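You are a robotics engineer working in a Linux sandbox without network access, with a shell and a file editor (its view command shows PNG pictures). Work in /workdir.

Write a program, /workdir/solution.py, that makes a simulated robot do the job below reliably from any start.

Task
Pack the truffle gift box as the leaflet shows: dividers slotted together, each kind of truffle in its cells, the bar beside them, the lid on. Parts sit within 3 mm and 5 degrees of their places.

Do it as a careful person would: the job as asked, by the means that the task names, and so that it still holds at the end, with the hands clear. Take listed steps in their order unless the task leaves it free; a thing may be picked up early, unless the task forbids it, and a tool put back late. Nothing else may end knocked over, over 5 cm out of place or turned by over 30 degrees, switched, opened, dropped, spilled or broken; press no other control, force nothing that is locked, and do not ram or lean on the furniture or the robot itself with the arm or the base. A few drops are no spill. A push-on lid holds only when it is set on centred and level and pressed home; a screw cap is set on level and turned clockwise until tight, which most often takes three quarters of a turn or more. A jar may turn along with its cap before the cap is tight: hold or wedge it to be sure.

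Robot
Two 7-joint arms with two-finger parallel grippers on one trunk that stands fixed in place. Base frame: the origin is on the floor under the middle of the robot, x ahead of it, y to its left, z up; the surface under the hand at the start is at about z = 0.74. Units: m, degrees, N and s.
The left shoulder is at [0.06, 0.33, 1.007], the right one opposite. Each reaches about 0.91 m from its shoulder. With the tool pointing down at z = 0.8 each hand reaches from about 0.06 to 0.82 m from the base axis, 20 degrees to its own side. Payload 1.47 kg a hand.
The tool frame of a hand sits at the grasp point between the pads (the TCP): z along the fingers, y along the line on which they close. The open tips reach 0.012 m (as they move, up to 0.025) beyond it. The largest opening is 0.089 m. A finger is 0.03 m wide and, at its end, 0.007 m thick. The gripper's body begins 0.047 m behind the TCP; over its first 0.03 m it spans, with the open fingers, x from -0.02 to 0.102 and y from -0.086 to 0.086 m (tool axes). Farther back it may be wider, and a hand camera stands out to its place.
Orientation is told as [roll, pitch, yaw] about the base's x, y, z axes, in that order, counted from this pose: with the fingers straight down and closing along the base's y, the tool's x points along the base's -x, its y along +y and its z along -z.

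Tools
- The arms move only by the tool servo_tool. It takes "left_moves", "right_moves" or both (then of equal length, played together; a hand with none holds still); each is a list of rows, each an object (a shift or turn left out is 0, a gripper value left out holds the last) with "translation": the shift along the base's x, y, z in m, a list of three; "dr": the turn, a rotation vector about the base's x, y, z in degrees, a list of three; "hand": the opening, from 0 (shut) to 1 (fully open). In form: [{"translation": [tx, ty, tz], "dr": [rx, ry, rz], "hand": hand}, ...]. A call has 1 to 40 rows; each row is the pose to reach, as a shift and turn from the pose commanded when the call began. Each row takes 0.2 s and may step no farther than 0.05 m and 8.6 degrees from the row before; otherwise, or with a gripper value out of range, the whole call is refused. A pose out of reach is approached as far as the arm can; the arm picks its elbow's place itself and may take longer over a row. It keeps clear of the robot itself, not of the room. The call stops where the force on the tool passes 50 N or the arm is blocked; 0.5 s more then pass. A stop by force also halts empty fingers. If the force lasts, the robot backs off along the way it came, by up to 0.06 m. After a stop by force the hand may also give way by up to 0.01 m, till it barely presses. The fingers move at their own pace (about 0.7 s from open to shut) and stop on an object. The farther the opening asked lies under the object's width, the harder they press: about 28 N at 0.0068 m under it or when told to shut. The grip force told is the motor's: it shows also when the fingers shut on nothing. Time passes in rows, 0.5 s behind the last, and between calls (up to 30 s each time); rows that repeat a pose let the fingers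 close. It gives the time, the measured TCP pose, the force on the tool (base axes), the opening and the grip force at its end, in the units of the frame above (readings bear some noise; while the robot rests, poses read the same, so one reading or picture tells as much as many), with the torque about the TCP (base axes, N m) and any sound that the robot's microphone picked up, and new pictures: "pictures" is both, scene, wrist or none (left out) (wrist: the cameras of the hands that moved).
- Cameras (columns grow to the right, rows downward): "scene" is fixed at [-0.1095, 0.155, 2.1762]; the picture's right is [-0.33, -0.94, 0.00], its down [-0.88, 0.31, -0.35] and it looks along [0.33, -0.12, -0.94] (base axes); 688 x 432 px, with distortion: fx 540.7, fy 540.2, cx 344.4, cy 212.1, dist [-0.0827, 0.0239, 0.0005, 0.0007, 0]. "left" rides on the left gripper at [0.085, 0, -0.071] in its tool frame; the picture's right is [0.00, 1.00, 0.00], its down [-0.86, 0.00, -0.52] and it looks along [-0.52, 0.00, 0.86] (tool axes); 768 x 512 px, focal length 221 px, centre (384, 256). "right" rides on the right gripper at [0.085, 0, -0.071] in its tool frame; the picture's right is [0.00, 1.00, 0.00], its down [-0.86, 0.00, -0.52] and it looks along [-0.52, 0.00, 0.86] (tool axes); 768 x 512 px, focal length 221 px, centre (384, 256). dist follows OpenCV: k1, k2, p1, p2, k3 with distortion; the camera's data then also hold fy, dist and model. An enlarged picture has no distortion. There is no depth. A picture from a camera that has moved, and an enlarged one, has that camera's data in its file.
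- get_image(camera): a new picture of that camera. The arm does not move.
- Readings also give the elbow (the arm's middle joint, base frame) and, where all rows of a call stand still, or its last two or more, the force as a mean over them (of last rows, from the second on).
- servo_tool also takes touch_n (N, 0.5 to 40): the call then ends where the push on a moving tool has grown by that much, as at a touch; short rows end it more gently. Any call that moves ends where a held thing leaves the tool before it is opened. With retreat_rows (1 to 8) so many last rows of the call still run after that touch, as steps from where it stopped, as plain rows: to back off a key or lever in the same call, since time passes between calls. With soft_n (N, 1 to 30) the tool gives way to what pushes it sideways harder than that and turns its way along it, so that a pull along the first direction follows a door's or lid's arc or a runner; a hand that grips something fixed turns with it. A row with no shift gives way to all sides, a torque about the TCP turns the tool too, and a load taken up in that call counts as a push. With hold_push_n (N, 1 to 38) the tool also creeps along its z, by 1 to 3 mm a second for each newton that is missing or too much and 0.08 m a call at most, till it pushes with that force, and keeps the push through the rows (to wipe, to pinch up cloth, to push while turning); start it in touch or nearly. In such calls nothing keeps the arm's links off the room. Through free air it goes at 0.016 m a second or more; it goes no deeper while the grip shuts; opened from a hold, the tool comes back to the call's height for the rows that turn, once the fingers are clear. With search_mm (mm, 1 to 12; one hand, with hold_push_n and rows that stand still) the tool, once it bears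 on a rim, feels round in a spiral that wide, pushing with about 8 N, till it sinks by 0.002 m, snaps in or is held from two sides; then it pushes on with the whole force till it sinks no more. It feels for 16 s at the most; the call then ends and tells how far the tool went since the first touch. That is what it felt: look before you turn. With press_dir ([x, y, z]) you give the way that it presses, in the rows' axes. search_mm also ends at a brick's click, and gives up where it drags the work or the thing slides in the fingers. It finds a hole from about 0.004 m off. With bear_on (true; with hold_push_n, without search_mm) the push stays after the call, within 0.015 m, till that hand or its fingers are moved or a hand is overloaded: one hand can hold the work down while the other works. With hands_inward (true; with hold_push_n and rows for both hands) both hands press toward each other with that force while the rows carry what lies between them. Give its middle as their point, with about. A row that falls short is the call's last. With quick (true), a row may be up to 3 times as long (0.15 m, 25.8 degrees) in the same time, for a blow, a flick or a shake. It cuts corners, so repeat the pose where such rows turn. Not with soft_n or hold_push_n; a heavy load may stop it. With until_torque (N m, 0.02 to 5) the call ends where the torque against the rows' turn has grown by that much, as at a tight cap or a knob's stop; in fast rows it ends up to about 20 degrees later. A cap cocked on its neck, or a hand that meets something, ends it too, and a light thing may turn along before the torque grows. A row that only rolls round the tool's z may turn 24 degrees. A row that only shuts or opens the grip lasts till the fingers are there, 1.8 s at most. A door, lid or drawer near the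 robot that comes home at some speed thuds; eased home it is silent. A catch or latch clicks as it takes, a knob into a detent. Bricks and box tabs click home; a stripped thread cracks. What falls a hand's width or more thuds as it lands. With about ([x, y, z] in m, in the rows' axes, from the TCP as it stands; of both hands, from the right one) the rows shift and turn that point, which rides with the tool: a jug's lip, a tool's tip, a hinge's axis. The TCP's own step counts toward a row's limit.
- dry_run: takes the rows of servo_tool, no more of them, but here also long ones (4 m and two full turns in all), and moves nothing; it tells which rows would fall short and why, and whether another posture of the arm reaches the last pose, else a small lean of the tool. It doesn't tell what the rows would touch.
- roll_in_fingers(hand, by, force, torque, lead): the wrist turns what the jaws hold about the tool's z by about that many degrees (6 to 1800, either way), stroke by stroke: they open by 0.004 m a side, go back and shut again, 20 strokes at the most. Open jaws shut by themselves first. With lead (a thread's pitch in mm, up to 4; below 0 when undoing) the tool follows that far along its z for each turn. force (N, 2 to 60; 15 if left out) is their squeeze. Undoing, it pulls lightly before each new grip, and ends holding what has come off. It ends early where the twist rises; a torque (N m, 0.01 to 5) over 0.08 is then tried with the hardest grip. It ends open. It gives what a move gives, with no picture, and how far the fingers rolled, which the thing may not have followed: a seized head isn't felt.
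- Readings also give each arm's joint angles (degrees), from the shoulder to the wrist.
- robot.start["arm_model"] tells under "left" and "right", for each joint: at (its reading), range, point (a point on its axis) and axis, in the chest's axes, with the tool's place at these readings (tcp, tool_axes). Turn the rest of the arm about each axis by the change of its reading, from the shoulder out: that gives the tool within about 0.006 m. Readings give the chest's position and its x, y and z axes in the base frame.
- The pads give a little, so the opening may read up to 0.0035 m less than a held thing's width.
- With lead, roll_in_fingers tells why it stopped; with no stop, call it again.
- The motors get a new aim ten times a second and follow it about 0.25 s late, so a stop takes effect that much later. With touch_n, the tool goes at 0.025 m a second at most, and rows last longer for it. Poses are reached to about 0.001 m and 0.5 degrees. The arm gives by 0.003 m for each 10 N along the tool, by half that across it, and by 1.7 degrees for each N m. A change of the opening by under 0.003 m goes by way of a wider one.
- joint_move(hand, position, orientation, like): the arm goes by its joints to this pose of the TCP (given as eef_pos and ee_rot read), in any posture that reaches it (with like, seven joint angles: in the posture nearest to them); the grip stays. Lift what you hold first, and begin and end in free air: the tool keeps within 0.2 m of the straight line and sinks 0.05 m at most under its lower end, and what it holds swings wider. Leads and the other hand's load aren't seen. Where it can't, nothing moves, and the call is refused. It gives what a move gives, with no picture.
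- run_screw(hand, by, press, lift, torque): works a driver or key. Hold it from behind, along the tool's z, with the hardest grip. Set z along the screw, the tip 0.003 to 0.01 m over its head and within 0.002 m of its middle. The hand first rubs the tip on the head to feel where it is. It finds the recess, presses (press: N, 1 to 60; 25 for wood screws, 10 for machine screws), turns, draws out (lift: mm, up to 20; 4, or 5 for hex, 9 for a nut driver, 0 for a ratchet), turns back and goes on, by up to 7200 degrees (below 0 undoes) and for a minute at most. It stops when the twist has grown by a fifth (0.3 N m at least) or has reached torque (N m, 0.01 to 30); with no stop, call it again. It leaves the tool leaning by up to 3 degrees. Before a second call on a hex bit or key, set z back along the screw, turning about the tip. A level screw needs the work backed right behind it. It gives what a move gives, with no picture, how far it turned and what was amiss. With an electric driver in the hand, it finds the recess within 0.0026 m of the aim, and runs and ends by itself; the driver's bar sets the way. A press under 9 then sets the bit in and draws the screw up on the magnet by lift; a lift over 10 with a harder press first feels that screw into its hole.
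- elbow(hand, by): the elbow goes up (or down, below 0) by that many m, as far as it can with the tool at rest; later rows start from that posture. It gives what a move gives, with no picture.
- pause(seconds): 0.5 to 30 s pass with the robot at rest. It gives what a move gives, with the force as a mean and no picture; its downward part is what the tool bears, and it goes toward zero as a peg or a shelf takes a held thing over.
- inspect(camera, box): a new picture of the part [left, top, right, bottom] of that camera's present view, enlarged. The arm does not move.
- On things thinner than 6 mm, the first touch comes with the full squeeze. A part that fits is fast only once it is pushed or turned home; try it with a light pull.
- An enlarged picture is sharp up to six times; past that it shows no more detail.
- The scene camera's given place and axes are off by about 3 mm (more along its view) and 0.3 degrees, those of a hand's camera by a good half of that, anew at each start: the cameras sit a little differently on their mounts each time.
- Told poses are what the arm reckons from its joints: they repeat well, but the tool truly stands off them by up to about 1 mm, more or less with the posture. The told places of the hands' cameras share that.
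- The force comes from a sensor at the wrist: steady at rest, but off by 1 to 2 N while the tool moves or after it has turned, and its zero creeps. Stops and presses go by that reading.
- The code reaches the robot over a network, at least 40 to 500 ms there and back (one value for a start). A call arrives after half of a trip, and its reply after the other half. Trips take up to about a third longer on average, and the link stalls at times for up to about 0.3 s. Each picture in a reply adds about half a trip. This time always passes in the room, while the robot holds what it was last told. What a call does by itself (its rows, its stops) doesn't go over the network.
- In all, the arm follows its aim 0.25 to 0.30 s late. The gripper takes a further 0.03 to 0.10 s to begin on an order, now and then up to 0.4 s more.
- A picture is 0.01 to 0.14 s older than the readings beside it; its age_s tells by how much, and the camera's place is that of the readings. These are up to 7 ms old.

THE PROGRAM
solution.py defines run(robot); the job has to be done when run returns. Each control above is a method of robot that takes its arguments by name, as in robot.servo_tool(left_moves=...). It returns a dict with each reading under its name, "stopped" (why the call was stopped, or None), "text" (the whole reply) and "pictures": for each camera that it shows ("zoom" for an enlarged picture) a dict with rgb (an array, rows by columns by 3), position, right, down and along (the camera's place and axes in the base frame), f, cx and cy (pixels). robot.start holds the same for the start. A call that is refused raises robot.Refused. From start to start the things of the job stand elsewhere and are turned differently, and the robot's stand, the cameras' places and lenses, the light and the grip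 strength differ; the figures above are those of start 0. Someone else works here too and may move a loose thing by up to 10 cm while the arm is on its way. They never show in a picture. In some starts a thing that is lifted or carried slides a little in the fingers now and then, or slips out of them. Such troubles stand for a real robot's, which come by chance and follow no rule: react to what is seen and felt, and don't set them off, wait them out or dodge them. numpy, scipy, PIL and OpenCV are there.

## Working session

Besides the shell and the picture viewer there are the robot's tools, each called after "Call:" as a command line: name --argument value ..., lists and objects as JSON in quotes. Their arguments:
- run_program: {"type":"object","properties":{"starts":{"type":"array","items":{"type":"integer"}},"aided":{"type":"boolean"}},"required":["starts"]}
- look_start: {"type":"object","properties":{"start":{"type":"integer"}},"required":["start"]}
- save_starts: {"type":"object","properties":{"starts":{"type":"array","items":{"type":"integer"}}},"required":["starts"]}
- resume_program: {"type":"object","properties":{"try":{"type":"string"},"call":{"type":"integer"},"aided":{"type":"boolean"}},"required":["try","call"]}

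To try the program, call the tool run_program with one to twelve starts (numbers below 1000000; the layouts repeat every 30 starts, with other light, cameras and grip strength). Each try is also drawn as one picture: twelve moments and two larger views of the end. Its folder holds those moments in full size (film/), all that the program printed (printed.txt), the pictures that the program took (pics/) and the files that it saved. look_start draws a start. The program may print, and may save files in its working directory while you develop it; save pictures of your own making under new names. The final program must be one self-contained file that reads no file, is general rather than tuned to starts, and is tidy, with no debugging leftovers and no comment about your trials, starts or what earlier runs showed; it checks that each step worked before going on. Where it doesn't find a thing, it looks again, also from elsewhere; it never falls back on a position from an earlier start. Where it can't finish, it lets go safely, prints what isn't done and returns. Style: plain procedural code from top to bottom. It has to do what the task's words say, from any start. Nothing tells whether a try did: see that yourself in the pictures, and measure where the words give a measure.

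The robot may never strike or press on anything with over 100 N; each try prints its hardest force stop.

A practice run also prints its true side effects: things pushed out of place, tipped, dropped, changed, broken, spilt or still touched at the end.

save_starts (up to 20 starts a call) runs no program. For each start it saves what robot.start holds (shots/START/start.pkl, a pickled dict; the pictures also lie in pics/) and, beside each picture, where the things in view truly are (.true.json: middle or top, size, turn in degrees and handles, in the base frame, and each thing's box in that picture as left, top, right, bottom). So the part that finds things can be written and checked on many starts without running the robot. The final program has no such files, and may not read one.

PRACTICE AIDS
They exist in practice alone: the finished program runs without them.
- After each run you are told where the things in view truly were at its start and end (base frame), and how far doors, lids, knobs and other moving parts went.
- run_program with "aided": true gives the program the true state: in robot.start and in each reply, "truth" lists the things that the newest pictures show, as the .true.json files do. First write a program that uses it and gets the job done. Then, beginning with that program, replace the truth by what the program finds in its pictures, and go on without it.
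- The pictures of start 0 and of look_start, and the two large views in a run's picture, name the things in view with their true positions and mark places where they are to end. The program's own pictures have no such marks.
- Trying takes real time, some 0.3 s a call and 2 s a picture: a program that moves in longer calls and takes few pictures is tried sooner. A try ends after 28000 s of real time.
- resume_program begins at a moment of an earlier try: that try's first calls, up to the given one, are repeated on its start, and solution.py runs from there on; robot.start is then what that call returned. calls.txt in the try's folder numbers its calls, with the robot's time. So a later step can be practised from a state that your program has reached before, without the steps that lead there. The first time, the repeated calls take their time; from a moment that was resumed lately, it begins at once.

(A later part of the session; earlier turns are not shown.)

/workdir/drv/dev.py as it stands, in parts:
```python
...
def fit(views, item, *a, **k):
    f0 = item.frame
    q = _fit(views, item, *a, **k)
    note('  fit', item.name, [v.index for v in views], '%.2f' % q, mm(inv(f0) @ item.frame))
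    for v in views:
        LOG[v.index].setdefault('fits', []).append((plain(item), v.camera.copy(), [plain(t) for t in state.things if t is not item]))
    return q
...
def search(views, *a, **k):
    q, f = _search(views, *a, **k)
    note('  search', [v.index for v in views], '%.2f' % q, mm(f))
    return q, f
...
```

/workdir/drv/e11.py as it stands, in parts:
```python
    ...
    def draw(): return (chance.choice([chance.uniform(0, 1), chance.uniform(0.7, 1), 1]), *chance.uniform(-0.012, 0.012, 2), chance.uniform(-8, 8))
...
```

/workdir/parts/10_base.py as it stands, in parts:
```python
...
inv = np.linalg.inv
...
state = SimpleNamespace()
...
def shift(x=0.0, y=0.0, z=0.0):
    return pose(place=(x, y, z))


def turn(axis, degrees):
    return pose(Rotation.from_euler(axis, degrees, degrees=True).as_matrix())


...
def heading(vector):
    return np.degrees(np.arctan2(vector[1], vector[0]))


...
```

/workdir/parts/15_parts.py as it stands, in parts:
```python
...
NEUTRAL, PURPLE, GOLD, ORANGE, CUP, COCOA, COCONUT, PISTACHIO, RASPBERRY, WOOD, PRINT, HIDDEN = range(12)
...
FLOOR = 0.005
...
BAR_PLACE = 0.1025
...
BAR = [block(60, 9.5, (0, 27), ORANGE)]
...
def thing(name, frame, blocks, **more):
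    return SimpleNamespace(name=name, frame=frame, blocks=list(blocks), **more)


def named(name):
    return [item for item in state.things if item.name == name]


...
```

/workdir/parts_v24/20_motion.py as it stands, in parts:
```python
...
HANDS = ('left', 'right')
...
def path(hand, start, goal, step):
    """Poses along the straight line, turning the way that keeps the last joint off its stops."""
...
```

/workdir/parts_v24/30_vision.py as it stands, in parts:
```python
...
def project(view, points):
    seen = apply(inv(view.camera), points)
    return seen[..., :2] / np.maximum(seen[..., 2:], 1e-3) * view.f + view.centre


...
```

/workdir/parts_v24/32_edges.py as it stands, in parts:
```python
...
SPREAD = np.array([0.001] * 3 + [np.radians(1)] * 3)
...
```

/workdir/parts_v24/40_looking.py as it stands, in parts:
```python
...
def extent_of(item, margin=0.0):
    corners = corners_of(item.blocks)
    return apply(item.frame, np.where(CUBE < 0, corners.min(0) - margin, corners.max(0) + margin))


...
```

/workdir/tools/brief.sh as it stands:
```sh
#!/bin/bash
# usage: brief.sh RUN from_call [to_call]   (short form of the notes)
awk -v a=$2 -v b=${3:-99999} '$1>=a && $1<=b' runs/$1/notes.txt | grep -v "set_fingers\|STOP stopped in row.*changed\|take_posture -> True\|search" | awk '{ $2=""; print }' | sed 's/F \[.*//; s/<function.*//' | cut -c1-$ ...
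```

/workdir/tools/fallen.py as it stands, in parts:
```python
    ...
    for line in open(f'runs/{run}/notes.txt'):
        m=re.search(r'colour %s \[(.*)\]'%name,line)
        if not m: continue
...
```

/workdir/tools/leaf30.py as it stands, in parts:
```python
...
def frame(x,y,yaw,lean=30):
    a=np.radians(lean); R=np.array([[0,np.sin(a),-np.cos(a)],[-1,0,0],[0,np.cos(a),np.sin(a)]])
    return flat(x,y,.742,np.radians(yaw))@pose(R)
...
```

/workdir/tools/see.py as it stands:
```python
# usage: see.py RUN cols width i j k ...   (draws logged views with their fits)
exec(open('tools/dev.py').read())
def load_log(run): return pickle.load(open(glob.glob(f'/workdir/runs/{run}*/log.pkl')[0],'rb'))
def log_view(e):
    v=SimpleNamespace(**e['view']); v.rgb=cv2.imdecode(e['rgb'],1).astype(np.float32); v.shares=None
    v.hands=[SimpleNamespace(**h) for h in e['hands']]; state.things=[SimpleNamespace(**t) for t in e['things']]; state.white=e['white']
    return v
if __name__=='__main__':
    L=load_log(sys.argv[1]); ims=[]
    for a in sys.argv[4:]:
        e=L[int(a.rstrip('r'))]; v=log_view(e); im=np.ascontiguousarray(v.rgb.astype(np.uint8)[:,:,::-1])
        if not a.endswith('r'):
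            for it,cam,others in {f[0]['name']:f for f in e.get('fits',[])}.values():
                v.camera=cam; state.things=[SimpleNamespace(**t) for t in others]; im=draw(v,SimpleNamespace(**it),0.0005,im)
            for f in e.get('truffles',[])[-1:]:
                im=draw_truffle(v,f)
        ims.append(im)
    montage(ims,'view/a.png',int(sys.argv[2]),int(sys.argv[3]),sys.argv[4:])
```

Call:
run_program --starts '[11,22,30,31,33,36,39,42]' --aided true

```text
start 11: the program ran to its end; ended at 1074 s after 750 calls; force stops 0; side effects: none; picture: runs/031_start11/film.png
truly, at the start (base frame, m): gift box middle [0.433, 0.165, 0.753], turned -90.0 degrees; short card divider middle [0.549, 0.503, 0.755], turned -91.0 degrees; short card divider middle [0.582, 0.502, 0.755], turned -91.0 degrees; short card divider middle [0.615, 0.502, 0.755], turned -91.0 degrees; short card divider middle [0.648, 0.502, 0.755], turned -91.0 degrees; long card divider middle [0.681, 0.501, 0.755], turned -91.0 degrees; long card divider middle [0.714, 0.501, 0.755], turned -91.0 degrees; cocoa truffle middle [0.275, -0.034, 0.756], turned -177.0 degrees; cocoa truffle middle [0.409, 0.021, 0.756], turned -16.0 degrees; cocoa truffle middle [0.469, -0.039, 0.762], turned -90.0 degrees; coconut truffle middle [0.333, -0.086, 0.762], turned 30.0 degrees; coconut truffle middle [0.395, -0.109, 0.762], turned -40.0 degrees; coconut truffle middle [0.469, -0.103, 0.762], turned -90.0 degrees; pistachio truffle middle [0.28, -0.189, 0.756], turned -142.0 degrees; pistachio truffle middle [0.411, -0.183, 0.762], turned 48.0 degrees; pistachio truffle middle [0.469, -0.167, 0.762], turned -90.0 degrees
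truly, at the end (base frame, m): gift box middle [0.437, 0.164, 0.753], turned -90.0 degrees; short card divider middle [0.437, 0.231, 0.755], turned 0.0 degrees; short card divider middle [0.437, 0.182, 0.755], turned 180.0 degrees; short card divider middle [0.437, 0.133, 0.755], turned 180.0 degrees; short card divider middle [0.437, 0.084, 0.755], turned 180.0 degrees; long card divider middle [0.462, 0.177, 0.755], turned -90.0 degrees; long card divider middle [0.413, 0.177, 0.755], turned -90.0 degrees; cocoa truffle middle [0.388, 0.158, 0.761], turned -146.0 degrees; cocoa truffle middle [0.437, 0.207, 0.761], turned 20.0 degrees; cocoa truffle middle [0.487, 0.254, 0.761], turned -46.0 degrees; coconut truffle middle [0.388, 0.109, 0.761], turned 60.0 degrees; coconut truffle middle [0.487, 0.206, 0.761], turned -14.0 degrees; coconut truffle middle [0.437, 0.158, 0.761], turned -45.0 degrees; pistachio truffle middle [0.388, 0.255, 0.761], turned 105.0 degrees; pistachio truffle middle [0.487, 0.157, 0.761], turned 75.0 degrees; pistachio truffle middle [0.437, 0.108, 0.761], turned -60.0 degrees
The box is packed and closed.

start 22: the program ran to its end; ended at 1299 s after 909 calls; force stops 0; side effects: none; picture: runs/031_start22/film.png
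truly, at the start (base frame, m): gift box middle [0.553, 0.037, 0.753], turned -99.0 degrees; short card divider middle [0.683, 0.37, 0.755], turned -88.0 degrees; short card divider middle [0.716, 0.371, 0.755], turned -88.0 degrees; short card divider middle [0.749, 0.372, 0.755], turned -88.0 degrees; short card divider middle [0.782, 0.374, 0.755], turned -88.0 degrees; long card divider middle [0.815, 0.374, 0.755], turned -88.0 degrees; long card divider middle [0.848, 0.376, 0.755], turned -88.0 degrees; cocoa truffle middle [0.474, -0.14, 0.759], turned 151.0 degrees; cocoa truffle middle [0.555, -0.189, 0.762], turned -90.0 degrees; cocoa truffle middle [0.686, -0.195, 0.756], turned -93.0 degrees; coconut truffle middle [0.491, -0.253, 0.762], turned -90.0 degrees; coconut truffle middle [0.555, -0.253, 0.762], turned -90.0 degrees; coconut truffle middle [0.619, -0.253, 0.762], turned -90.0 degrees; pistachio truffle middle [0.443, -0.309, 0.759], turned 45.0 degrees; pistachio truffle middle [0.555, -0.317, 0.762], turned -90.0 degrees; pistachio truffle middle [0.678, -0.338, 0.756], turned -76.0 degrees
truly, at the end (base frame, m): gift box middle [0.554, 0.034, 0.753], turned -98.0 degrees; short card divider middle [0.565, 0.1, 0.755], turned 172.0 degrees; short card divider middle [0.557, 0.051, 0.755], turned 172.0 degrees; short card divider middle [0.55, 0.003, 0.755], turned 172.0 degrees; short card divider middle [0.543, -0.046, 0.755], turned 172.0 degrees; long card divider middle [0.581, 0.043, 0.755], turned -99.0 degrees; long card divider middle [0.533, 0.05, 0.755], turned -98.0 degrees; cocoa truffle middle [0.561, 0.076, 0.761], turned 159.0 degrees; cocoa truffle middle [0.617, 0.117, 0.761], turned -76.0 degrees; cocoa truffle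 middle [0.505, 0.035, 0.761], turned -157.0 degrees; coconut truffle middle [0.553, 0.028, 0.761], turned -86.0 degrees; coconut truffle middle [0.609, 0.069, 0.761], turned -86.0 degrees; coconut truffle middle [0.498, -0.013, 0.761], turned -86.0 degrees; pistachio truffle middle [0.546, -0.021, 0.761], turned 38.0 degrees; pistachio truffle middle [0.601, 0.02, 0.761], turned -86.0 degrees; pistachio truffle middle [0.519, 0.133, 0.761], turned -11.0 degrees
Stopped: the bar cannot be brought to its place. Not done: the bar, the lid

start 30: the program ran to its end; ended at 1221 s after 741 calls; force stops 0; side effects: none; picture: runs/031_start30/film.png
truly, at the start (base frame, m): gift box middle [0.428, 0.042, 0.753], turned -92.0 degrees; short card divider middle [0.529, 0.298, 0.755], turned -71.0 degrees; short card divider middle [0.56, 0.308, 0.755], turned -71.0 degrees; short card divider middle [0.591, 0.319, 0.755], turned -71.0 degrees; short card divider middle [0.623, 0.329, 0.755], turned -71.0 degrees; long card divider middle [0.654, 0.339, 0.755], turned -71.0 degrees; long card divider middle [0.685, 0.349, 0.755], turned -71.0 degrees; cocoa truffle middle [0.303, -0.117, 0.756], turned 0.0 degrees; cocoa truffle middle [0.407, -0.174, 0.762], turned 47.0 degrees; cocoa truffle middle [0.475, -0.153, 0.762], turned 3.0 degrees; coconut truffle middle [0.276, -0.238, 0.756], turned -112.0 degrees; coconut truffle middle [0.397, -0.263, 0.762], turned 150.0 degrees; coconut truffle middle [0.47, -0.237, 0.762], turned 22.0 degrees; pistachio truffle middle [0.295, -0.357, 0.76], turned 22.0 degrees; pistachio truffle middle [0.405, -0.317, 0.762], turned -90.0 degrees; pistachio truffle middle [0.469, -0.317, 0.762], turned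 -90.0 degrees
truly, at the end (base frame, m): gift box middle [0.43, 0.043, 0.753], turned -92.0 degrees; short card divider middle [0.433, 0.109, 0.755], turned 178.0 degrees; short card divider middle [0.431, 0.06, 0.755], turned 178.0 degrees; short card divider middle [0.43, 0.011, 0.755], turned 178.0 degrees; short card divider middle [0.428, -0.038, 0.755], turned -2.0 degrees; long card divider middle [0.456, 0.054, 0.755], turned -92.0 degrees; long card divider middle [0.406, 0.056, 0.755], turned -92.0 degrees; cocoa truffle middle [0.382, 0.038, 0.761], turned 13.0 degrees; cocoa truffle middle [0.483, 0.132, 0.761], turned 152.0 degrees; cocoa truffle middle [0.432, 0.086, 0.761], turned 16.0 degrees; coconut truffle middle [0.38, -0.011, 0.761], turned -11.0 degrees; coconut truffle middle [0.48, 0.083, 0.761], turned 180.0 degrees; coconut truffle middle [0.43, 0.037, 0.761], turned 38.0 degrees; pistachio truffle middle [0.429, -0.012, 0.761], turned 73.0 degrees; pistachio truffle middle [0.479, 0.035, 0.761], turned -77.0 degrees; pistachio truffle middle [0.385, 0.137, 0.761], turned -61.0 degrees
The divider slipped out of the fingers.
The box is packed and closed.

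start 31: the program ran to its end; ended at 997 s after 716 calls; force stops 0; side effects: none; picture: runs/031_start31/film.png
truly, at the start (base frame, m): gift box middle [0.511, 0.088, 0.753], turned -104.0 degrees; short card divider middle [0.621, 0.432, 0.755], turned -98.0 degrees; short card divider middle [0.653, 0.427, 0.755], turned -98.0 degrees; short card divider middle [0.686, 0.422, 0.755], turned -98.0 degrees; short card divider middle [0.719, 0.418, 0.755], turned -98.0 degrees; long card divider middle [0.751, 0.412, 0.755], turned -98.0 degrees; long card divider middle [0.784, 0.408, 0.755], turned -98.0 degrees; cocoa truffle middle [0.439, -0.106, 0.762], turned 143.0 degrees; cocoa truffle middle [0.505, -0.108, 0.762], turned 171.0 degrees; cocoa truffle middle [0.597, -0.111, 0.762], turned -72.0 degrees; coconut truffle middle [0.457, -0.212, 0.762], turned 78.0 degrees; coconut truffle middle [0.51, -0.2, 0.762], turned -89.0 degrees; coconut truffle middle [0.604, -0.217, 0.762], turned -8.0 degrees; pistachio truffle middle [0.437, -0.296, 0.762], turned 30.0 degrees; pistachio truffle middle [0.498, -0.267, 0.762], turned -148.0 degrees; pistachio truffle middle [0.61, -0.277, 0.762], turned -38.0 degrees
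truly, at the end (base frame, m): gift box middle [0.515, 0.089, 0.753], turned -103.0 degrees; short card divider middle [0.53, 0.154, 0.755], turned 167.0 degrees; short card divider middle [0.519, 0.106, 0.755], turned 168.0 degrees; short card divider middle [0.509, 0.058, 0.755], turned 167.0 degrees; short card divider middle [0.498, 0.01, 0.755], turned 167.0 degrees; long card divider middle [0.542, 0.096, 0.755], turned -102.0 degrees; long card divider middle [0.494, 0.106, 0.755], turned -102.0 degrees; cocoa truffle middle [0.524, 0.131, 0.761], turned 154.0 degrees; cocoa truffle middle [0.584, 0.168, 0.761], turned -178.0 degrees; cocoa truffle middle [0.465, 0.094, 0.761], turned -58.0 degrees; coconut truffle middle [0.572, 0.12, 0.761], turned 92.0 degrees; coconut truffle middle [0.513, 0.082, 0.761], turned -74.0 degrees; coconut truffle middle [0.456, 0.046, 0.761], turned 33.0 degrees; pistachio truffle middle [0.562, 0.072, 0.761], turned 33.0 degrees; pistachio truffle middle [0.488, 0.19, 0.761], turned -87.0 degrees; pistachio truffle middle [0.503, 0.034, 0.761], turned -37.0 degrees
The box is packed and closed.

start 33: the program ran to its end; ended at 1281 s after 791 calls; force stops 0; side effects: none; picture: runs/031_start33/film.png
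truly, at the start (base frame, m): gift box middle [0.401, 0.095, 0.753], turned 3.0 degrees; short card divider middle [0.502, 0.406, 0.755], turned -89.0 degrees; short card divider middle [0.535, 0.406, 0.755], turned -89.0 degrees; short card divider middle [0.568, 0.407, 0.755], turned -89.0 degrees; short card divider middle [0.601, 0.408, 0.755], turned -89.0 degrees; long card divider middle [0.634, 0.408, 0.755], turned -89.0 degrees; long card divider middle [0.667, 0.409, 0.755], turned -89.0 degrees; cocoa truffle middle [0.34, -0.029, 0.756], turned -166.0 degrees; cocoa truffle middle [0.412, -0.104, 0.762], turned -175.0 degrees; cocoa truffle middle [0.469, -0.139, 0.762], turned -90.0 degrees; coconut truffle middle [0.348, -0.159, 0.762], turned -176.0 degrees; coconut truffle middle [0.405, -0.203, 0.762], turned -90.0 degrees; coconut truffle middle [0.469, -0.203, 0.762], turned -90.0 degrees; pistachio truffle middle [0.283, -0.312, 0.756], turned -50.0 degrees; pistachio truffle middle [0.364, -0.259, 0.762], turned 47.0 degrees; pistachio truffle middle [0.485, -0.272, 0.762], turned 100.0 degrees
truly, at the end (base frame, m): gift box middle [0.404, 0.089, 0.753], turned 4.0 degrees; short card divider middle [0.338, 0.084, 0.755], turned -86.0 degrees; short card divider middle [0.387, 0.087, 0.755], turned -86.0 degrees; short card divider middle [0.436, 0.09, 0.755], turned -86.0 degrees; short card divider middle [0.485, 0.093, 0.755], turned -86.0 degrees; long card divider middle [0.391, 0.111, 0.755], turned 4.0 degrees; long card divider middle [0.394, 0.063, 0.755], turned 4.0 degrees; cocoa truffle middle [0.414, 0.04, 0.761], turned 109.0 degrees; cocoa truffle middle [0.361, 0.085, 0.761], turned -161.0 degrees; cocoa truffle middle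 [0.31, 0.131, 0.761], turned -71.0 degrees; coconut truffle middle [0.464, 0.042, 0.761], turned 124.0 degrees; coconut truffle middle [0.359, 0.135, 0.761], turned 18.0 degrees; coconut truffle middle [0.412, 0.089, 0.761], turned -41.0 degrees; pistachio truffle middle [0.318, 0.033, 0.761], turned -20.0 degrees; pistachio truffle middle [0.408, 0.137, 0.761], turned -11.0 degrees; pistachio truffle middle [0.461, 0.092, 0.761], turned 144.0 degrees
The box is packed and closed.

start 36: the program ran to its end; ended at 1087 s after 702 calls; force stops 0; side effects: none; picture: runs/031_start36/film.png
truly, at the start (base frame, m): gift box middle [0.484, -0.005, 0.753], turned -91.0 degrees; short card divider middle [0.563, 0.398, 0.755], turned -97.0 degrees; short card divider middle [0.595, 0.394, 0.755], turned -97.0 degrees; short card divider middle [0.628, 0.39, 0.755], turned -97.0 degrees; short card divider middle [0.661, 0.386, 0.755], turned -97.0 degrees; long card divider middle [0.694, 0.381, 0.755], turned -97.0 degrees; long card divider middle [0.726, 0.377, 0.755], turned -97.0 degrees; cocoa truffle middle [0.391, -0.189, 0.762], turned -90.0 degrees; cocoa truffle middle [0.469, -0.167, 0.762], turned 168.0 degrees; cocoa truffle middle [0.519, -0.189, 0.762], turned -90.0 degrees; coconut truffle middle [0.34, -0.232, 0.756], turned -75.0 degrees; coconut truffle middle [0.444, -0.229, 0.762], turned -156.0 degrees; coconut truffle middle [0.567, -0.262, 0.759], turned 128.0 degrees; pistachio truffle middle [0.326, -0.364, 0.756], turned 73.0 degrees; pistachio truffle middle [0.444, -0.298, 0.762], turned -46.0 degrees; pistachio truffle middle [0.581, -0.327, 0.756], turned -133.0 degrees
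truly, at the end (base frame, m): gift box middle [0.486, -0.008, 0.753], turned -91.0 degrees; short card divider middle [0.488, 0.058, 0.755], turned 179.0 degrees; short card divider middle [0.487, 0.009, 0.755], turned 179.0 degrees; short card divider middle [0.486, -0.04, 0.755], turned 179.0 degrees; short card divider middle [0.485, -0.089, 0.755], turned 179.0 degrees; long card divider middle [0.511, 0.004, 0.755], turned -91.0 degrees; long card divider middle [0.462, 0.004, 0.755], turned -91.0 degrees; cocoa truffle middle [0.538, 0.081, 0.761], turned -76.0 degrees; cocoa truffle middle [0.487, 0.034, 0.761], turned -177.0 degrees; cocoa truffle middle [0.437, -0.015, 0.761], turned -75.0 degrees; coconut truffle middle [0.485, -0.015, 0.761], turned -61.0 degrees; coconut truffle middle [0.535, 0.032, 0.761], turned -138.0 degrees; coconut truffle middle [0.436, -0.064, 0.761], turned 140.0 degrees; pistachio truffle middle [0.486, -0.065, 0.761], turned 116.0 degrees; pistachio truffle middle [0.535, -0.017, 0.761], turned -16.0 degrees; pistachio truffle middle [0.438, 0.084, 0.761], turned 164.0 degrees
The box is packed and closed.

start 39: the program ran to its end; ended at 867 s after 622 calls; force stops 0; side effects: none; picture: runs/031_start39/film.png
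truly, at the start (base frame, m): gift box middle [0.517, 0.026, 0.753], turned -95.0 degrees; short card divider middle [0.598, 0.389, 0.755], turned -95.0 degrees; short card divider middle [0.631, 0.386, 0.755], turned -95.0 degrees; short card divider middle [0.664, 0.383, 0.755], turned -95.0 degrees; short card divider middle [0.697, 0.381, 0.755], turned -95.0 degrees; long card divider middle [0.729, 0.377, 0.755], turned -95.0 degrees; long card divider middle [0.762, 0.374, 0.755], turned -95.0 degrees; cocoa truffle middle [0.407, -0.142, 0.759], turned 32.0 degrees; cocoa truffle middle [0.544, -0.173, 0.762], turned -121.0 degrees; cocoa truffle middle [0.61, -0.171, 0.762], turned 53.0 degrees; coconut truffle middle [0.452, -0.242, 0.762], turned -93.0 degrees; coconut truffle middle [0.51, -0.256, 0.762], turned -176.0 degrees; coconut truffle middle [0.595, -0.248, 0.762], turned 70.0 degrees; pistachio truffle middle [0.431, -0.304, 0.762], turned -20.0 degrees; pistachio truffle middle [0.512, -0.309, 0.762], turned -93.0 degrees; pistachio truffle middle [0.576, -0.313, 0.762], turned -93.0 degrees
truly, at the end (base frame, m): gift box middle [0.518, 0.023, 0.753], turned -95.0 degrees; short card divider middle [0.525, 0.089, 0.755], turned 175.0 degrees; short card divider middle [0.521, 0.041, 0.755], turned 175.0 degrees; short card divider middle [0.516, -0.008, 0.755], turned 175.0 degrees; short card divider middle [0.512, -0.057, 0.755], turned 175.0 degrees; long card divider middle [0.544, 0.033, 0.755], turned -95.0 degrees; long card divider middle [0.496, 0.037, 0.755], turned -95.0 degrees; cocoa truffle middle [0.47, 0.021, 0.761], turned 44.0 degrees; cocoa truffle middle [0.576, 0.108, 0.761], turned -120.0 degrees; cocoa truffle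 middle [0.523, 0.065, 0.761], turned 82.0 degrees; coconut truffle middle [0.465, -0.028, 0.761], turned -63.0 degrees; coconut truffle middle [0.572, 0.06, 0.761], turned -142.0 degrees; coconut truffle middle [0.518, 0.016, 0.761], turned 130.0 degrees; pistachio truffle middle [0.478, 0.119, 0.761], turned 9.0 degrees; pistachio truffle middle [0.568, 0.011, 0.761], turned -63.0 degrees; pistachio truffle middle [0.513, -0.032, 0.761], turned -62.0 degrees
The box is packed and closed.

start 42: the program ran to its end; ended at 1042 s after 677 calls; force stops 0; side effects: none; picture: runs/031_start42/film.png
truly, at the start (base frame, m): gift box middle [0.511, 0.044, 0.753], turned -86.0 degrees; short card divider middle [0.644, 0.353, 0.755], turned -90.0 degrees; short card divider middle [0.677, 0.353, 0.755], turned -90.0 degrees; short card divider middle [0.71, 0.353, 0.755], turned -90.0 degrees; short card divider middle [0.743, 0.352, 0.755], turned -90.0 degrees; long card divider middle [0.776, 0.352, 0.755], turned -90.0 degrees; long card divider middle [0.809, 0.351, 0.755], turned -90.0 degrees; cocoa truffle middle [0.419, -0.121, 0.756], turned -14.0 degrees; cocoa truffle middle [0.495, -0.207, 0.762], turned 90.0 degrees; cocoa truffle middle [0.601, -0.156, 0.762], turned -34.0 degrees; coconut truffle middle [0.416, -0.263, 0.762], turned 3.0 degrees; coconut truffle middle [0.505, -0.253, 0.762], turned -90.0 degrees; coconut truffle middle [0.569, -0.253, 0.762], turned -90.0 degrees; pistachio truffle middle [0.381, -0.346, 0.756], turned 75.0 degrees; pistachio truffle middle [0.505, -0.317, 0.762], turned -90.0 degrees; pistachio truffle middle [0.585, -0.342, 0.762], turned -28.0 degrees
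truly, at the end (base frame, m): gift box middle [0.517, 0.041, 0.753], turned -85.0 degrees; short card divider middle [0.511, 0.107, 0.755], turned -175.0 degrees; short card divider middle [0.516, 0.058, 0.755], turned -175.0 degrees; short card divider middle [0.52, 0.01, 0.755], turned -175.0 degrees; short card divider middle [0.525, -0.039, 0.755], turned -175.0 degrees; long card divider middle [0.54, 0.055, 0.755], turned -85.0 degrees; long card divider middle [0.492, 0.051, 0.755], turned -85.0 degrees; cocoa truffle middle [0.469, 0.029, 0.761], turned 0.0 degrees; cocoa truffle middle [0.557, 0.135, 0.761], turned 138.0 degrees; cocoa truffle middle [0.513, 0.082, 0.761], turned 13.0 degrees; coconut truffle middle [0.518, 0.033, 0.761], turned 20.0 degrees; coconut truffle middle [0.562, 0.087, 0.761], turned -72.0 degrees; coconut truffle middle [0.473, -0.018, 0.761], turned -72.0 degrees; pistachio truffle middle [0.46, 0.126, 0.761], turned 88.0 degrees; pistachio truffle middle [0.566, 0.038, 0.761], turned -71.0 degrees; pistachio truffle middle [0.522, -0.016, 0.761], turned -10.0 degrees
The box is packed and closed.
```

```bash
cd /workdir && n=$(grep "> pack_bar" runs/031_start22/notes.txt | awk '{print $1}'); tools/brief.sh 031_start22 $n | cut -c1-120 | head -50; grep -c "!!" runs/031_*/notes.txt; grep -h "!!" runs/031_start{11,30,31,33,36,39,42}/notes.txt | cut -c1-110 | awk '{$2="";print}' | grep -v stand_up
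```

```text
676  fit box [160] 0.77 (-0.0 -0.8 1.0 | 0.3 -0.3 0.1)
676  truffle [160] raspberry 0.72 [515.3 88.3 762.3] [0.6 0.8 0. ] tilt 1
676  truffle [160] raspberry 0.72 [515.3 88.3 762.4] [-0. -0. 0.] tilt 0
676  look_into right (2, 1) raspberry [-0.8 0.4 0.1] tilt 0
676  > pack_bar
676  > put_in right bar 
676  > locate bar right
682  fit bar [161, 162] 1.00 (-2.5 3.6 -1.4 | -0.5 0.0 -0.9)
684  approach -> (-42.0 0.0 44.8 | 180.0 -0.0 0.0)
685  fit bar [163] 1.00 (-0.6 1.1 1.3 | 0.5 0.0 0.1)
687  lower -> -0.0001 
688  grasp -> True
696  fit box [165, 166] 0.80 (0.3 -0.0 -0.3 | -0.3 0.3 -0.0)
696  fit bar [165, 166] 0.96 (0.3 -0.1 0.7 | -0.6 -0.2 -0.1)
696  fit bar [165] 0.98 (0.1 -0.0 -0.0 | 0.0 0.0 0.0)
698  lower -> -0.0000 
703  fit box [167] 0.77 (0.3 0.5 0.8 | 0.2 -0.2 -0.0)
706  fit box [168] 0.87 (0.2 -0.0 -0.4 | 0.0 0.1 0.0)
706  right way [0.7478 0.4 0.4 0.7478] (539.9 -63.6 749.0 | 0.2 0.1 170.5)
706  fit bar [167, 168] 0.23 (-0.9 -4.5 0.0 | 0.0 -0.0 -1.4)
706  is_home -> False
706  !! > find_fallen right bar j [13, 14, 6, 105, -2, 62, -151]
715  colour bar [169, 170] 1.25 (541.2 -58.8 758.3 | 2.4 -28.2 169.3)
724  colour bar [171, 172, 173] 1.46 (539.8 -62.5 750.1 | 3.7 2.8 -9.2)
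724  fit bar [171, 172, 173] 0.76 (0.2 7.5 0.5 | 14.9 -3.4 0.4)
724  right way [1.1889 0.6 0.6 1.1916] (541.2 -55.2 751.1 | -2.6 -27.3 168.6)
724  > pick_cuboid right bar
729  approach -> (0.0 -4.4 44.3 | 0.0 179.0 18.8)
731  lower -> 0.0001 
732  grasp -> True
740  fit box [175, 176] 0.88 (0.0 -0.1 -1.1 | 0.0 0.2 0.0)
740  fit bar [175, 176] 0.81 (-0.3 0.2 -4.1 | -0.4 -0.2 -0.0)
740  fit bar [175] 0.77 (-0.1 -0.0 -0.0 | 0.0 0.0 0.0)
742  lower -> 0.0224 
747  fit box [177] 0.69 (-0.7 0.1 1.4 | -0.2 -0.1 -0.2)
750  fit box [178] 0.87 (0.2 0.1 -0.1 | -0.0 0.0 0.1)
750  right way [0.2552 0.4 0.4 0.2556] (540.5 -64.3 793.8 | 14.7 179.2 0.1)
750  !! > find_fallen right bar j [26, -6, 7, 140, -16, 36, 55]
758  colour bar [179, 180] 1.57 (541.4 -69.7 774.8 | -118.8 9.8 -6.1)
767  colour bar [181, 182, 183] 2.28 (545.3 -47.1 762.2 | -5.6 -90.5 146.2)
767  fit bar [181, 182, 183] 0.57 (1.8 0.1 0.9 | 2.2 1.1 0.8)
767  right way [0.3361 0.6 0.6 0.3352] (539.5 -71.0 775.6 | 12.1 150.3 88.9)
767  > pick_cuboid right bar
769  approach -> (7.8 25.4 4.8 | -0.0 98.0 -151.0)
771  lower -> -0.0003 
772  !! SHORT right (1.9 -1.7 -9.9 | 0.2 0.5 0.2) ["right joints allow a turn about the tool's z of: [170.0, -250.0]"]
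773  !! SHORT right (0.4 -2.7 -3.9 | 0.4 0.0 -0.1) ["right joints allow a turn about the tool's z of: [130.0, -250.0]"]
774  !! SHORT right (-2.6 4.6 13.9 | -0.6 -0.8 -0.0) ["right joints allow a turn about the tool's z of: [130.0, -250.0]"
774  grasp -> False
774  !! > find_fallen right bar j [-1, 33, 37, 104, -28, 56, 59]
runs/031_start11/notes.txt:5
runs/031_start22/notes.txt:23
runs/031_start30/notes.txt:7
runs/031_start31/notes.txt:7
runs/031_start33/notes.txt:0
runs/031_start36/notes.txt:3
runs/031_start39/notes.txt:7
runs/031_start42/notes.txt:2
559  !! STOP stopped in row 15 (right hand): the held thing left the tool
560  !! DROPPED truffle (457.0 -96.1 794.6 | -0.3 0.4 -41.5)
560  !! > seek_missing truffle
132  !! STOP stopped in row 9 (left hand): the held thing left the tool;
133  !! DROPPED divider (572.2 278.4 777.9 | -0.1 0.2 -100.2)
133  !! > find_fallen left divider j [33, 11, -21, 126, 6, 44, 88]
156  !! > hand_over left divider 0 [2]
449  !! STOP stopped in row 8 (right hand): the held thing left the tool;
450  !! DROPPED truffle (460.2 -249.2 798.9 | -0.0 0.3 6.7)
450  !! > seek_missing truffle
362  !! STOP stopped in row 13 (right hand): the held thing left the tool
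363  !! SHORT right (-3.9 -3.3 -1.2 | 0.1 -0.4 0.5) ["right joints allow a turn about the tool's z of
363  !! DROPPED truffle (524.9 -113.5 796.5 | 0.1 0.5 13.4)
363  !! > seek_missing truffle
647  !! > look_again bar right
97  !! SHORT left (0.8 -0.1 -3.9 | 0.1 -0.1 -0.4) ["left joints allow a turn about the tool's z of:
99  !! SHORT left (-0.7 -0.0 4.0 | -0.2 0.3 0.1) ["left joints allow a turn about the tool's z of: [
97  !! SHORT left (0.8 1.1 -4.1 | -0.3 -0.0 -0.3) ["left joints allow a turn about the tool's z of:
99  !! SHORT left (-0.4 -1.2 3.9 | 0.5 0.1 0.2) ["left joints allow a turn about the tool's z of: [2
115  !! SHORT left (0.5 0.8 -3.9 | -0.1 -0.1 -0.3) ["left joints allow a turn about the tool's z of:
133  !! SHORT left (-0.0 -0.1 -4.3 | -0.3 -0.1 0.0) ["left joints allow a turn about the tool's z of:
135  !! SHORT left (-0.4 -0.6 4.8 | -0.2 -0.1 0.0) ["left joints allow a turn about the tool's z of:
151  !! SHORT left (0.5 -0.9 -3.9 | 0.6 -0.0 -0.0) ["left joints allow a turn about the tool's z of:
153  !! SHORT left (-0.7 1.1 4.0 | -0.5 0.4 -0.0) ["left joints allow a turn about the tool's z of: [
188  !! SHORT left (-0.7 -1.4 -4.2 | -0.5 -0.3 -0.4) ["left joints allow a turn about the tool's z of
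190  !! SHORT left (0.5 0.5 4.4 | -0.1 -0.1 0.1) ["left joints allow a turn about the tool's z of: [7
```

```bash
cd /workdir && python3 tools/see.py 031_start22 3 560 165r 167 168 171r 172r 173r; sed -n '696,700p;772,775p' runs/031_start22/calls.txt | cut -c1-250; grep -n "^ 69[89]\|^ 70[0-1]\|^ 77[1-4]" runs/031_start22/notes.txt | cut -c1-200
```

```text
696 956.2 s inspect
697 958.6 s servo_tool
698 961.2 s servo_tool
699 962.8 s servo_tool
700 964.2 s servo_tool
772 1059.2 s servo_tool
773 1061.5 s servo_tool
774 1062.8 s servo_tool
775 1063.0 s dry_run
511: 698  958.6   STOP stopped in row 9 (right hand): the force on the tool changed
512: 698  961.2     lower -> -0.0000 F [ 0.  -0.1  0.3] w 0.0187 27.5
513: 699  962.8     set_fingers -> 0.0260 F [0.1 0.2 0.2] w 0.026 0.0
546: 771 1058.0     lower -> -0.0003 F [ 0.   0.1 -0.1] w 0.0385 0.1
547: 772 1059.2 !!   SHORT right (1.9 -1.7 -9.9 | 0.2 0.5 0.2) ["right joints allow a turn about the tool's z of: [170.0, -250.0]"]
548: 772 1059.2     set_fingers -> 0.0073 F [-1.9 -0.9 15. ] w 0.0073 27.9
549: 773 1061.5 !!   SHORT right (0.4 -2.7 -3.9 | 0.4 0.0 -0.1) ["right joints allow a turn about the tool's z of: [130.0, -250.0]"]
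550: 773 1061.5     set_fingers -> 0.0387 F [ 0.  -0.1  0.1] w 0.0387 0.1
551: 774 1062.8 !!   SHORT right (-2.6 4.6 13.9 | -0.6 -0.8 -0.0) ["right joints allow a turn about the tool's z of: [130.0, -250.0]"]
552: 774 1062.8     grasp -> False
553: 774 1062.8 !! > find_fallen right bar j [-1, 33, 37, 104, -28, 56, 59]
```

View /workdir/view/a.png

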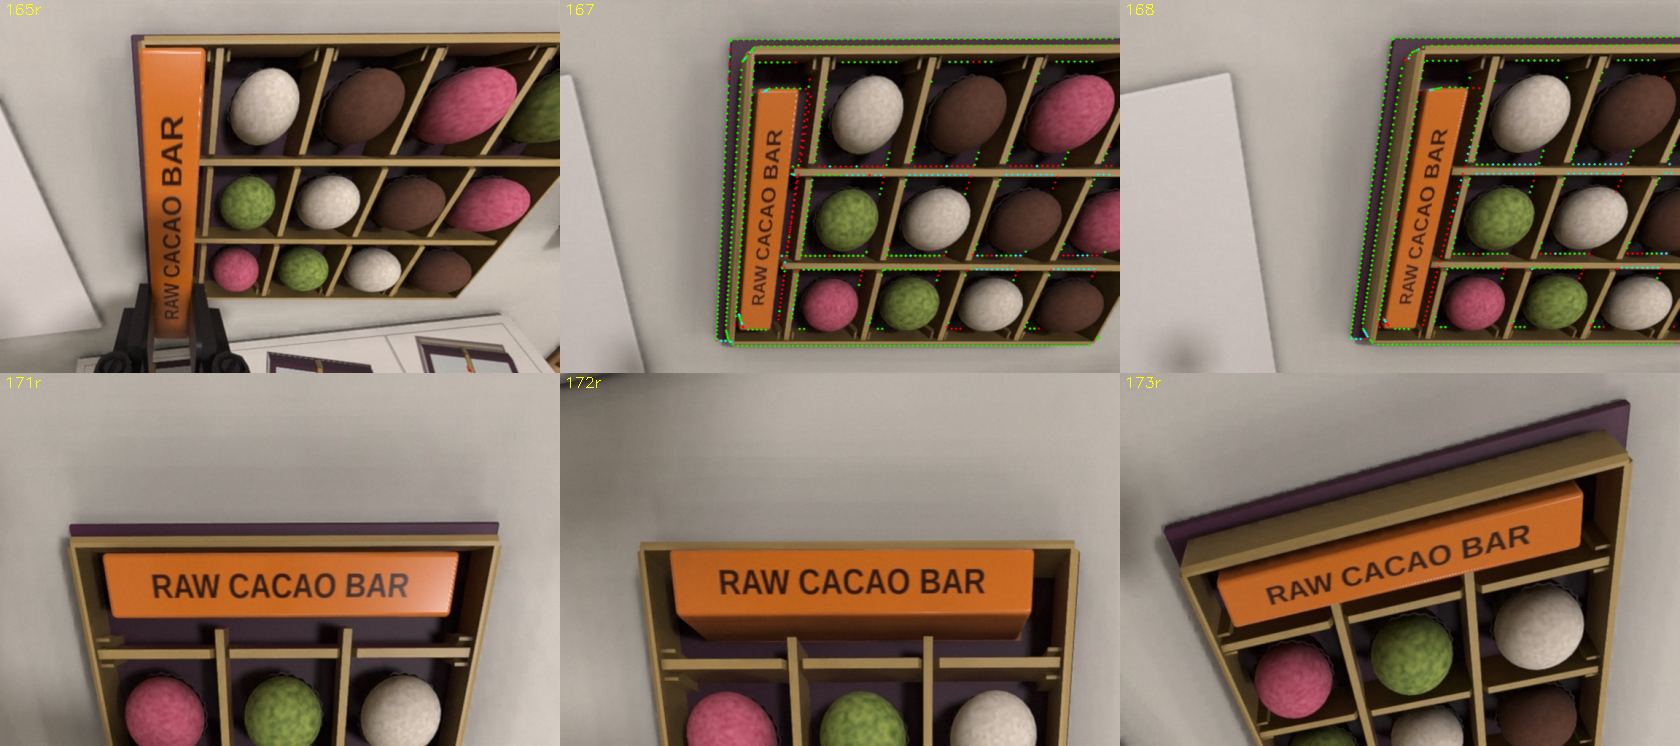

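```bash
cd /workdir && cat > /tmp/b.py <<'E'
exec(open('tools/see.py').read().split("if __name__")[0])
import re,copy,os
def lit(item,side=COCOA,low=None):
    up=item.frame[2,:3]; up=np.sign(up)*(abs(up)==abs(up).max())
    body=item.blocks[0][:6]
    top=np.add(body,1e-4*(np.tile([1,-1],3)+2*np.repeat(up,2)))
    return [body+[side],list(top)+[ORANGE]]
for run in sorted(glob.glob('runs/02[0-3]_*')+glob.glob('runs/03[01]_*')):
    if not os.path.exists(run+'/notes.txt'): continue
    lines=open(run+'/notes.txt').read().split('\n')
    idxs=[[int(i) for i in re.search(r'\[(.*)\]',a).group(1).split(',')] for a,b in zip(lines,lines[1:]) if 'fit bar' in a and 'is_home' in b][:1]
    if not idxs: continue
    L=load_log(run[5:]); state.mount={h:np.eye(4) for h in HANDS}
    for idx in idxs:
        out=run[5:].ljust(12)
        for model in (None,COCOA,HIDDEN):
            V=[log_view(L[i]) for i in idx]
            for v in V: v.camera=[f for f in L[v.index if hasattr(v,'index') else idx[V.index(v)]]['fits']][0][1] if False else v.camera
            it,cam,others=[f for f in L[idx[0]]['fits'] if f[0]['name']=='bar'][0]
            for v,i in zip(V,idx): v.camera=[f for f in L[i]['fits'] if f[0]['name']=='box'][0][1]
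            state.things=[SimpleNamespace(**t) for t in others]
            if run<'runs/030':
                for t in state.things+[h for v in V for h in v.hands]: t.blocks=[list(b[:6])+[HIDDEN if b[6]==10 else b[6]] for b in t.blocks]
            box=named('box')[0]; box.frame=[f for f in L[idx[-1]]['fits'] if f[0]['name']=='box'][0][0]['frame']
            item=thing('bar',box.frame@shift(BAR_PLACE,0,FLOOR)@turn('z',90),BAR); f0=item.frame
            if model: item.blocks=lit(item,model)
            q=fit(V,item,SPREAD*[3,3,0,0,0,3]); d=inv(f0)@item.frame
            out+=' | %.2f %5.1f %5.1f %5.1f'%(q,1000*d[0,3],1000*d[1,3],heading(d[:3,0]))
        print(out)
E
python3 /tmp/b.py
```

```text
022_start5   | 0.62   0.0   0.4   0.1 | 0.32  -0.9   0.8   0.1 | 0.33   0.1   1.8  -3.6
022_start7   | 0.74  -0.1  -0.1   0.6 | 0.59  -7.1  -0.5   0.2 | 0.86  -7.0  -0.5   0.2
023_start10  | 0.86   0.2  -0.5   0.7 | 0.90   0.0  -0.4   0.6 | 0.00  -0.0  -0.0   0.0
023_start4   | 0.75  -0.1   0.4  -0.0 | 0.90  -0.8   0.5  -0.1 | 0.00  -0.0  -0.0  -0.0
023_start8   | 0.85  -0.4   0.8   0.3 | 0.86  -1.9   0.9   0.2 | 0.00   0.0   0.0  -0.0
030_start12  | 0.88   0.6  -0.3   0.2 | 0.95  -0.2  -0.1   0.1 | 0.00   0.0  -0.0  -0.0
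030_start25  | 0.48  -0.7  -1.0  -0.6 | 0.87  -0.0  -0.2  -0.1 | 0.00  -0.1   0.0   0.0
031_start11  | 0.94  -0.2  -0.8  -0.1 | 0.95   1.2  -0.6  -0.1 | 0.00   0.0  -0.0  -0.0
031_start22  | 0.20   0.9   2.1  -0.8 | 0.87   1.8   0.2   0.1 | 0.00  -0.0   0.0  -0.0
031_start30  | 0.90   0.6  -0.3  -0.1 | 0.95   1.8  -0.3  -0.1 | 0.00   0.0   0.0   0.0
031_start31  | 0.96   0.6  -0.4   0.4 | 0.89  -0.2  -0.2   0.3 | 0.00  -0.0  -0.0   0.0
031_start33  | 0.75  -0.2  -0.5   0.2 | 0.77  -1.4  -0.2   0.2 | 0.10  -0.6  -0.4   0.0
031_start36  | 0.97   0.4  -0.2   0.0 | 0.93   1.1   0.1   0.0 | 0.00   0.0   0.0   0.0
031_start39  | 0.72  -1.3   0.4   0.2 | 0.89  -0.4   0.3   0.2 | 0.00   0.0   0.0   0.0
031_start42  | 0.73  -1.2  -0.4   0.5 | 0.91  -0.1  -0.6   0.6 | 0.00  -0.0   0.0   0.0
```

```bash
cd /workdir && python3 - <<'E'
s=open('/tmp/b.py').read()
s=s.replace("for run in sorted(glob.glob('runs/02[0-3]_*')+glob.glob('runs/03[01]_*')):","ims=[]\nfor run in ['runs/'+r for r in sys.argv[1:]]:").replace("(None,COCOA,HIDDEN)","(None,COCOA)")
s=s.replace("        print(out)","""            v=V[0]; im=draw(v,item,0.0005); P=project(v,extent_of(item,0.012)); lo,hi=np.maximum(P.min(0),0).astype(int),P.max(0).astype(int)
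            c=im[lo[1]:hi[1],lo[0]:hi[0]]
            if c.shape[0]>c.shape[1]: c=np.ascontiguousarray(np.rot90(c))
            ims.append(cv2.resize(c,(900,int(900*c.shape[0]/c.shape[1])),interpolation=cv2.INTER_CUBIC)[:330])
        print(out)
ims=[np.pad(i,((0,330-i.shape[0]),(0,0),(0,0))) for i in ims]
cv2.imwrite('view/a.png',np.vstack([np.hstack(ims[k:k+2]) for k in range(0,len(ims),2)]))
""")
open('/tmp/c.py','w').write(s)
E
python3 /tmp/c.py 022_start7 022_start5 023_start8 031_start30
```

```text
022_start7   | 0.74  -0.1  -0.1   0.6 | 0.59  -7.1  -0.5   0.2
022_start5   | 0.62   0.0   0.4   0.1 | 0.32  -0.9   0.8   0.1
023_start8   | 0.85  -0.4   0.8   0.3 | 0.86  -1.9   0.9   0.2
031_start30  | 0.90   0.6  -0.3  -0.1 | 0.95   1.8  -0.3  -0.1
```

View /workdir/view/a.png

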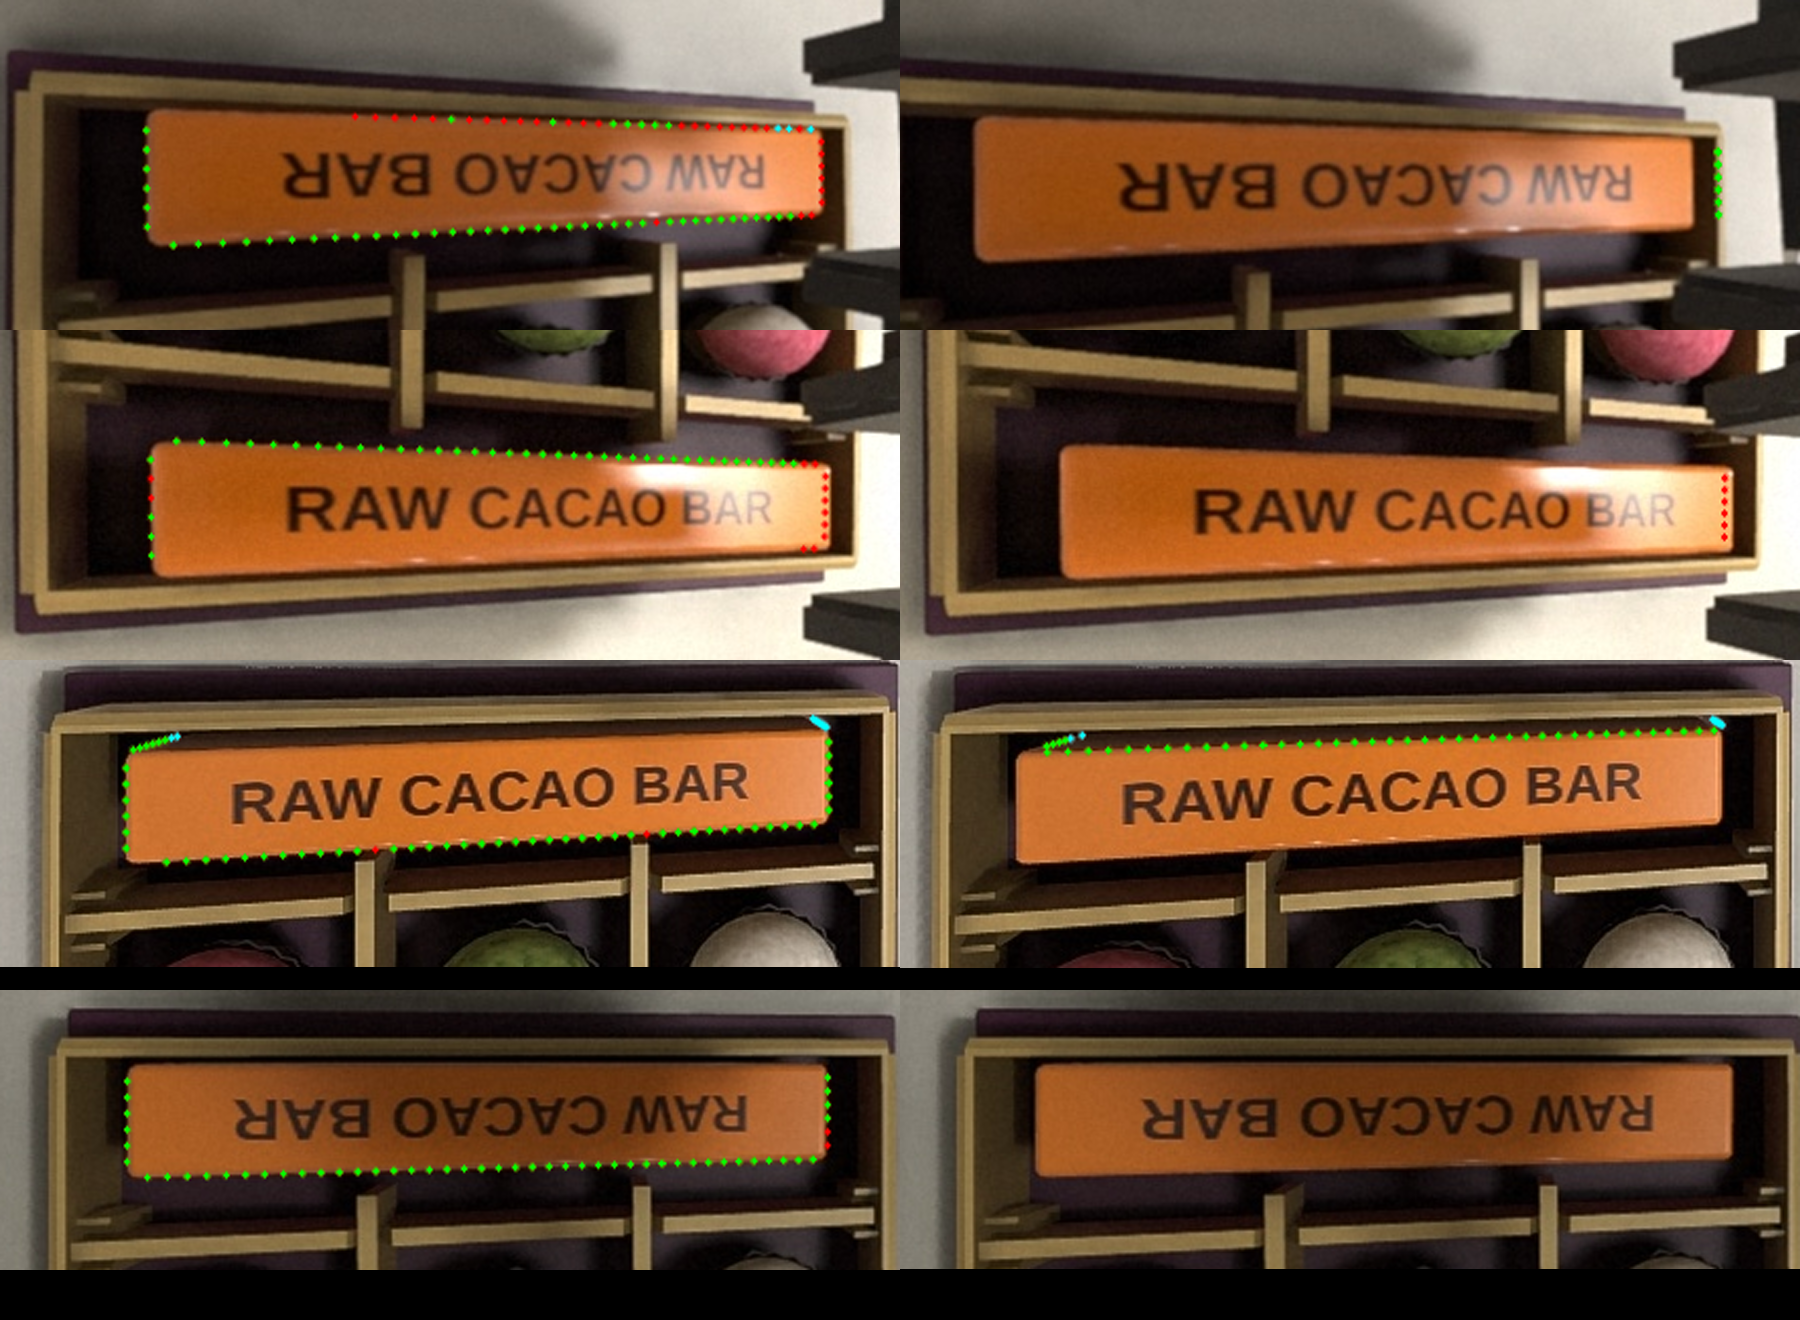

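```bash
cd /workdir && python3 - <<'E'
s=open('/tmp/b.py').read()
s=s.replace("""    top=np.add(body,1e-4*(np.tile([1,-1],3)+2*np.repeat(up,2)))
""","""    top=np.add(body,1e-6*(np.tile([1,-1],3)+2*np.repeat(up,2)))
""")
open('/tmp/b.py','w').write(s)
E
python3 /tmp/b.py
```

```text
022_start5   | 0.62   0.0   0.4   0.1 | 0.48   0.1   0.3  -0.1 | 0.60   0.1   0.5   0.1
022_start7   | 0.74  -0.1  -0.1   0.6 | 0.52  -0.1  -0.1   0.6 | 0.71  -0.1  -0.1   0.6
023_start10  | 0.86   0.2  -0.5   0.7 | 0.93   0.2  -0.4   0.7 | 1.00   0.4  -0.5   0.6
023_start4   | 0.75  -0.1   0.4  -0.0 | 0.85   1.5   0.5  -0.1 | 0.84  -0.1   0.4  -0.0
023_start8   | 0.85  -0.4   0.8   0.3 | 0.92  -0.4   0.9   0.3 | 0.96  -0.4   0.8   0.2
030_start12  | 0.88   0.6  -0.3   0.2 | 0.95   0.6  -0.1   0.2 | 0.92   0.6  -0.3   0.2
030_start25  | 0.48  -0.7  -1.0  -0.6 | 0.50  -0.7  -0.3  -0.1 | 0.18  -0.7  -1.2  -0.2
031_start11  | 0.94  -0.2  -0.8  -0.1 | 0.97  -0.2  -0.6  -0.1 | 0.97  -0.2  -0.8  -0.1
031_start22  | 0.20   0.9   2.1  -0.8 | 0.77   1.0   0.3   0.2 | 0.29   1.0   1.8   1.9
031_start30  | 0.90   0.6  -0.3  -0.1 | 0.94   0.6  -0.3  -0.1 | 0.95   0.6  -0.3  -0.1
031_start31  | 0.96   0.6  -0.4   0.4 | 0.93   0.6  -0.4   0.4 | 0.94   0.6  -0.4   0.4
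031_start33  | 0.75  -0.2  -0.5   0.2 | 0.82  -0.3  -0.2   0.3 | 0.86  -0.2  -0.5   0.2
031_start36  | 0.97   0.4  -0.2   0.0 | 0.96   0.4  -0.2   0.0 | 0.96   0.4  -0.2   0.0
031_start39  | 0.72  -1.3   0.4   0.2 | 0.82  -1.3   0.4   0.2 | 0.72  -1.3   0.4   0.2
031_start42  | 0.73  -1.2  -0.4   0.5 | 0.81  -1.2  -0.4   0.6 | 0.76  -1.2  -0.4   0.5
```

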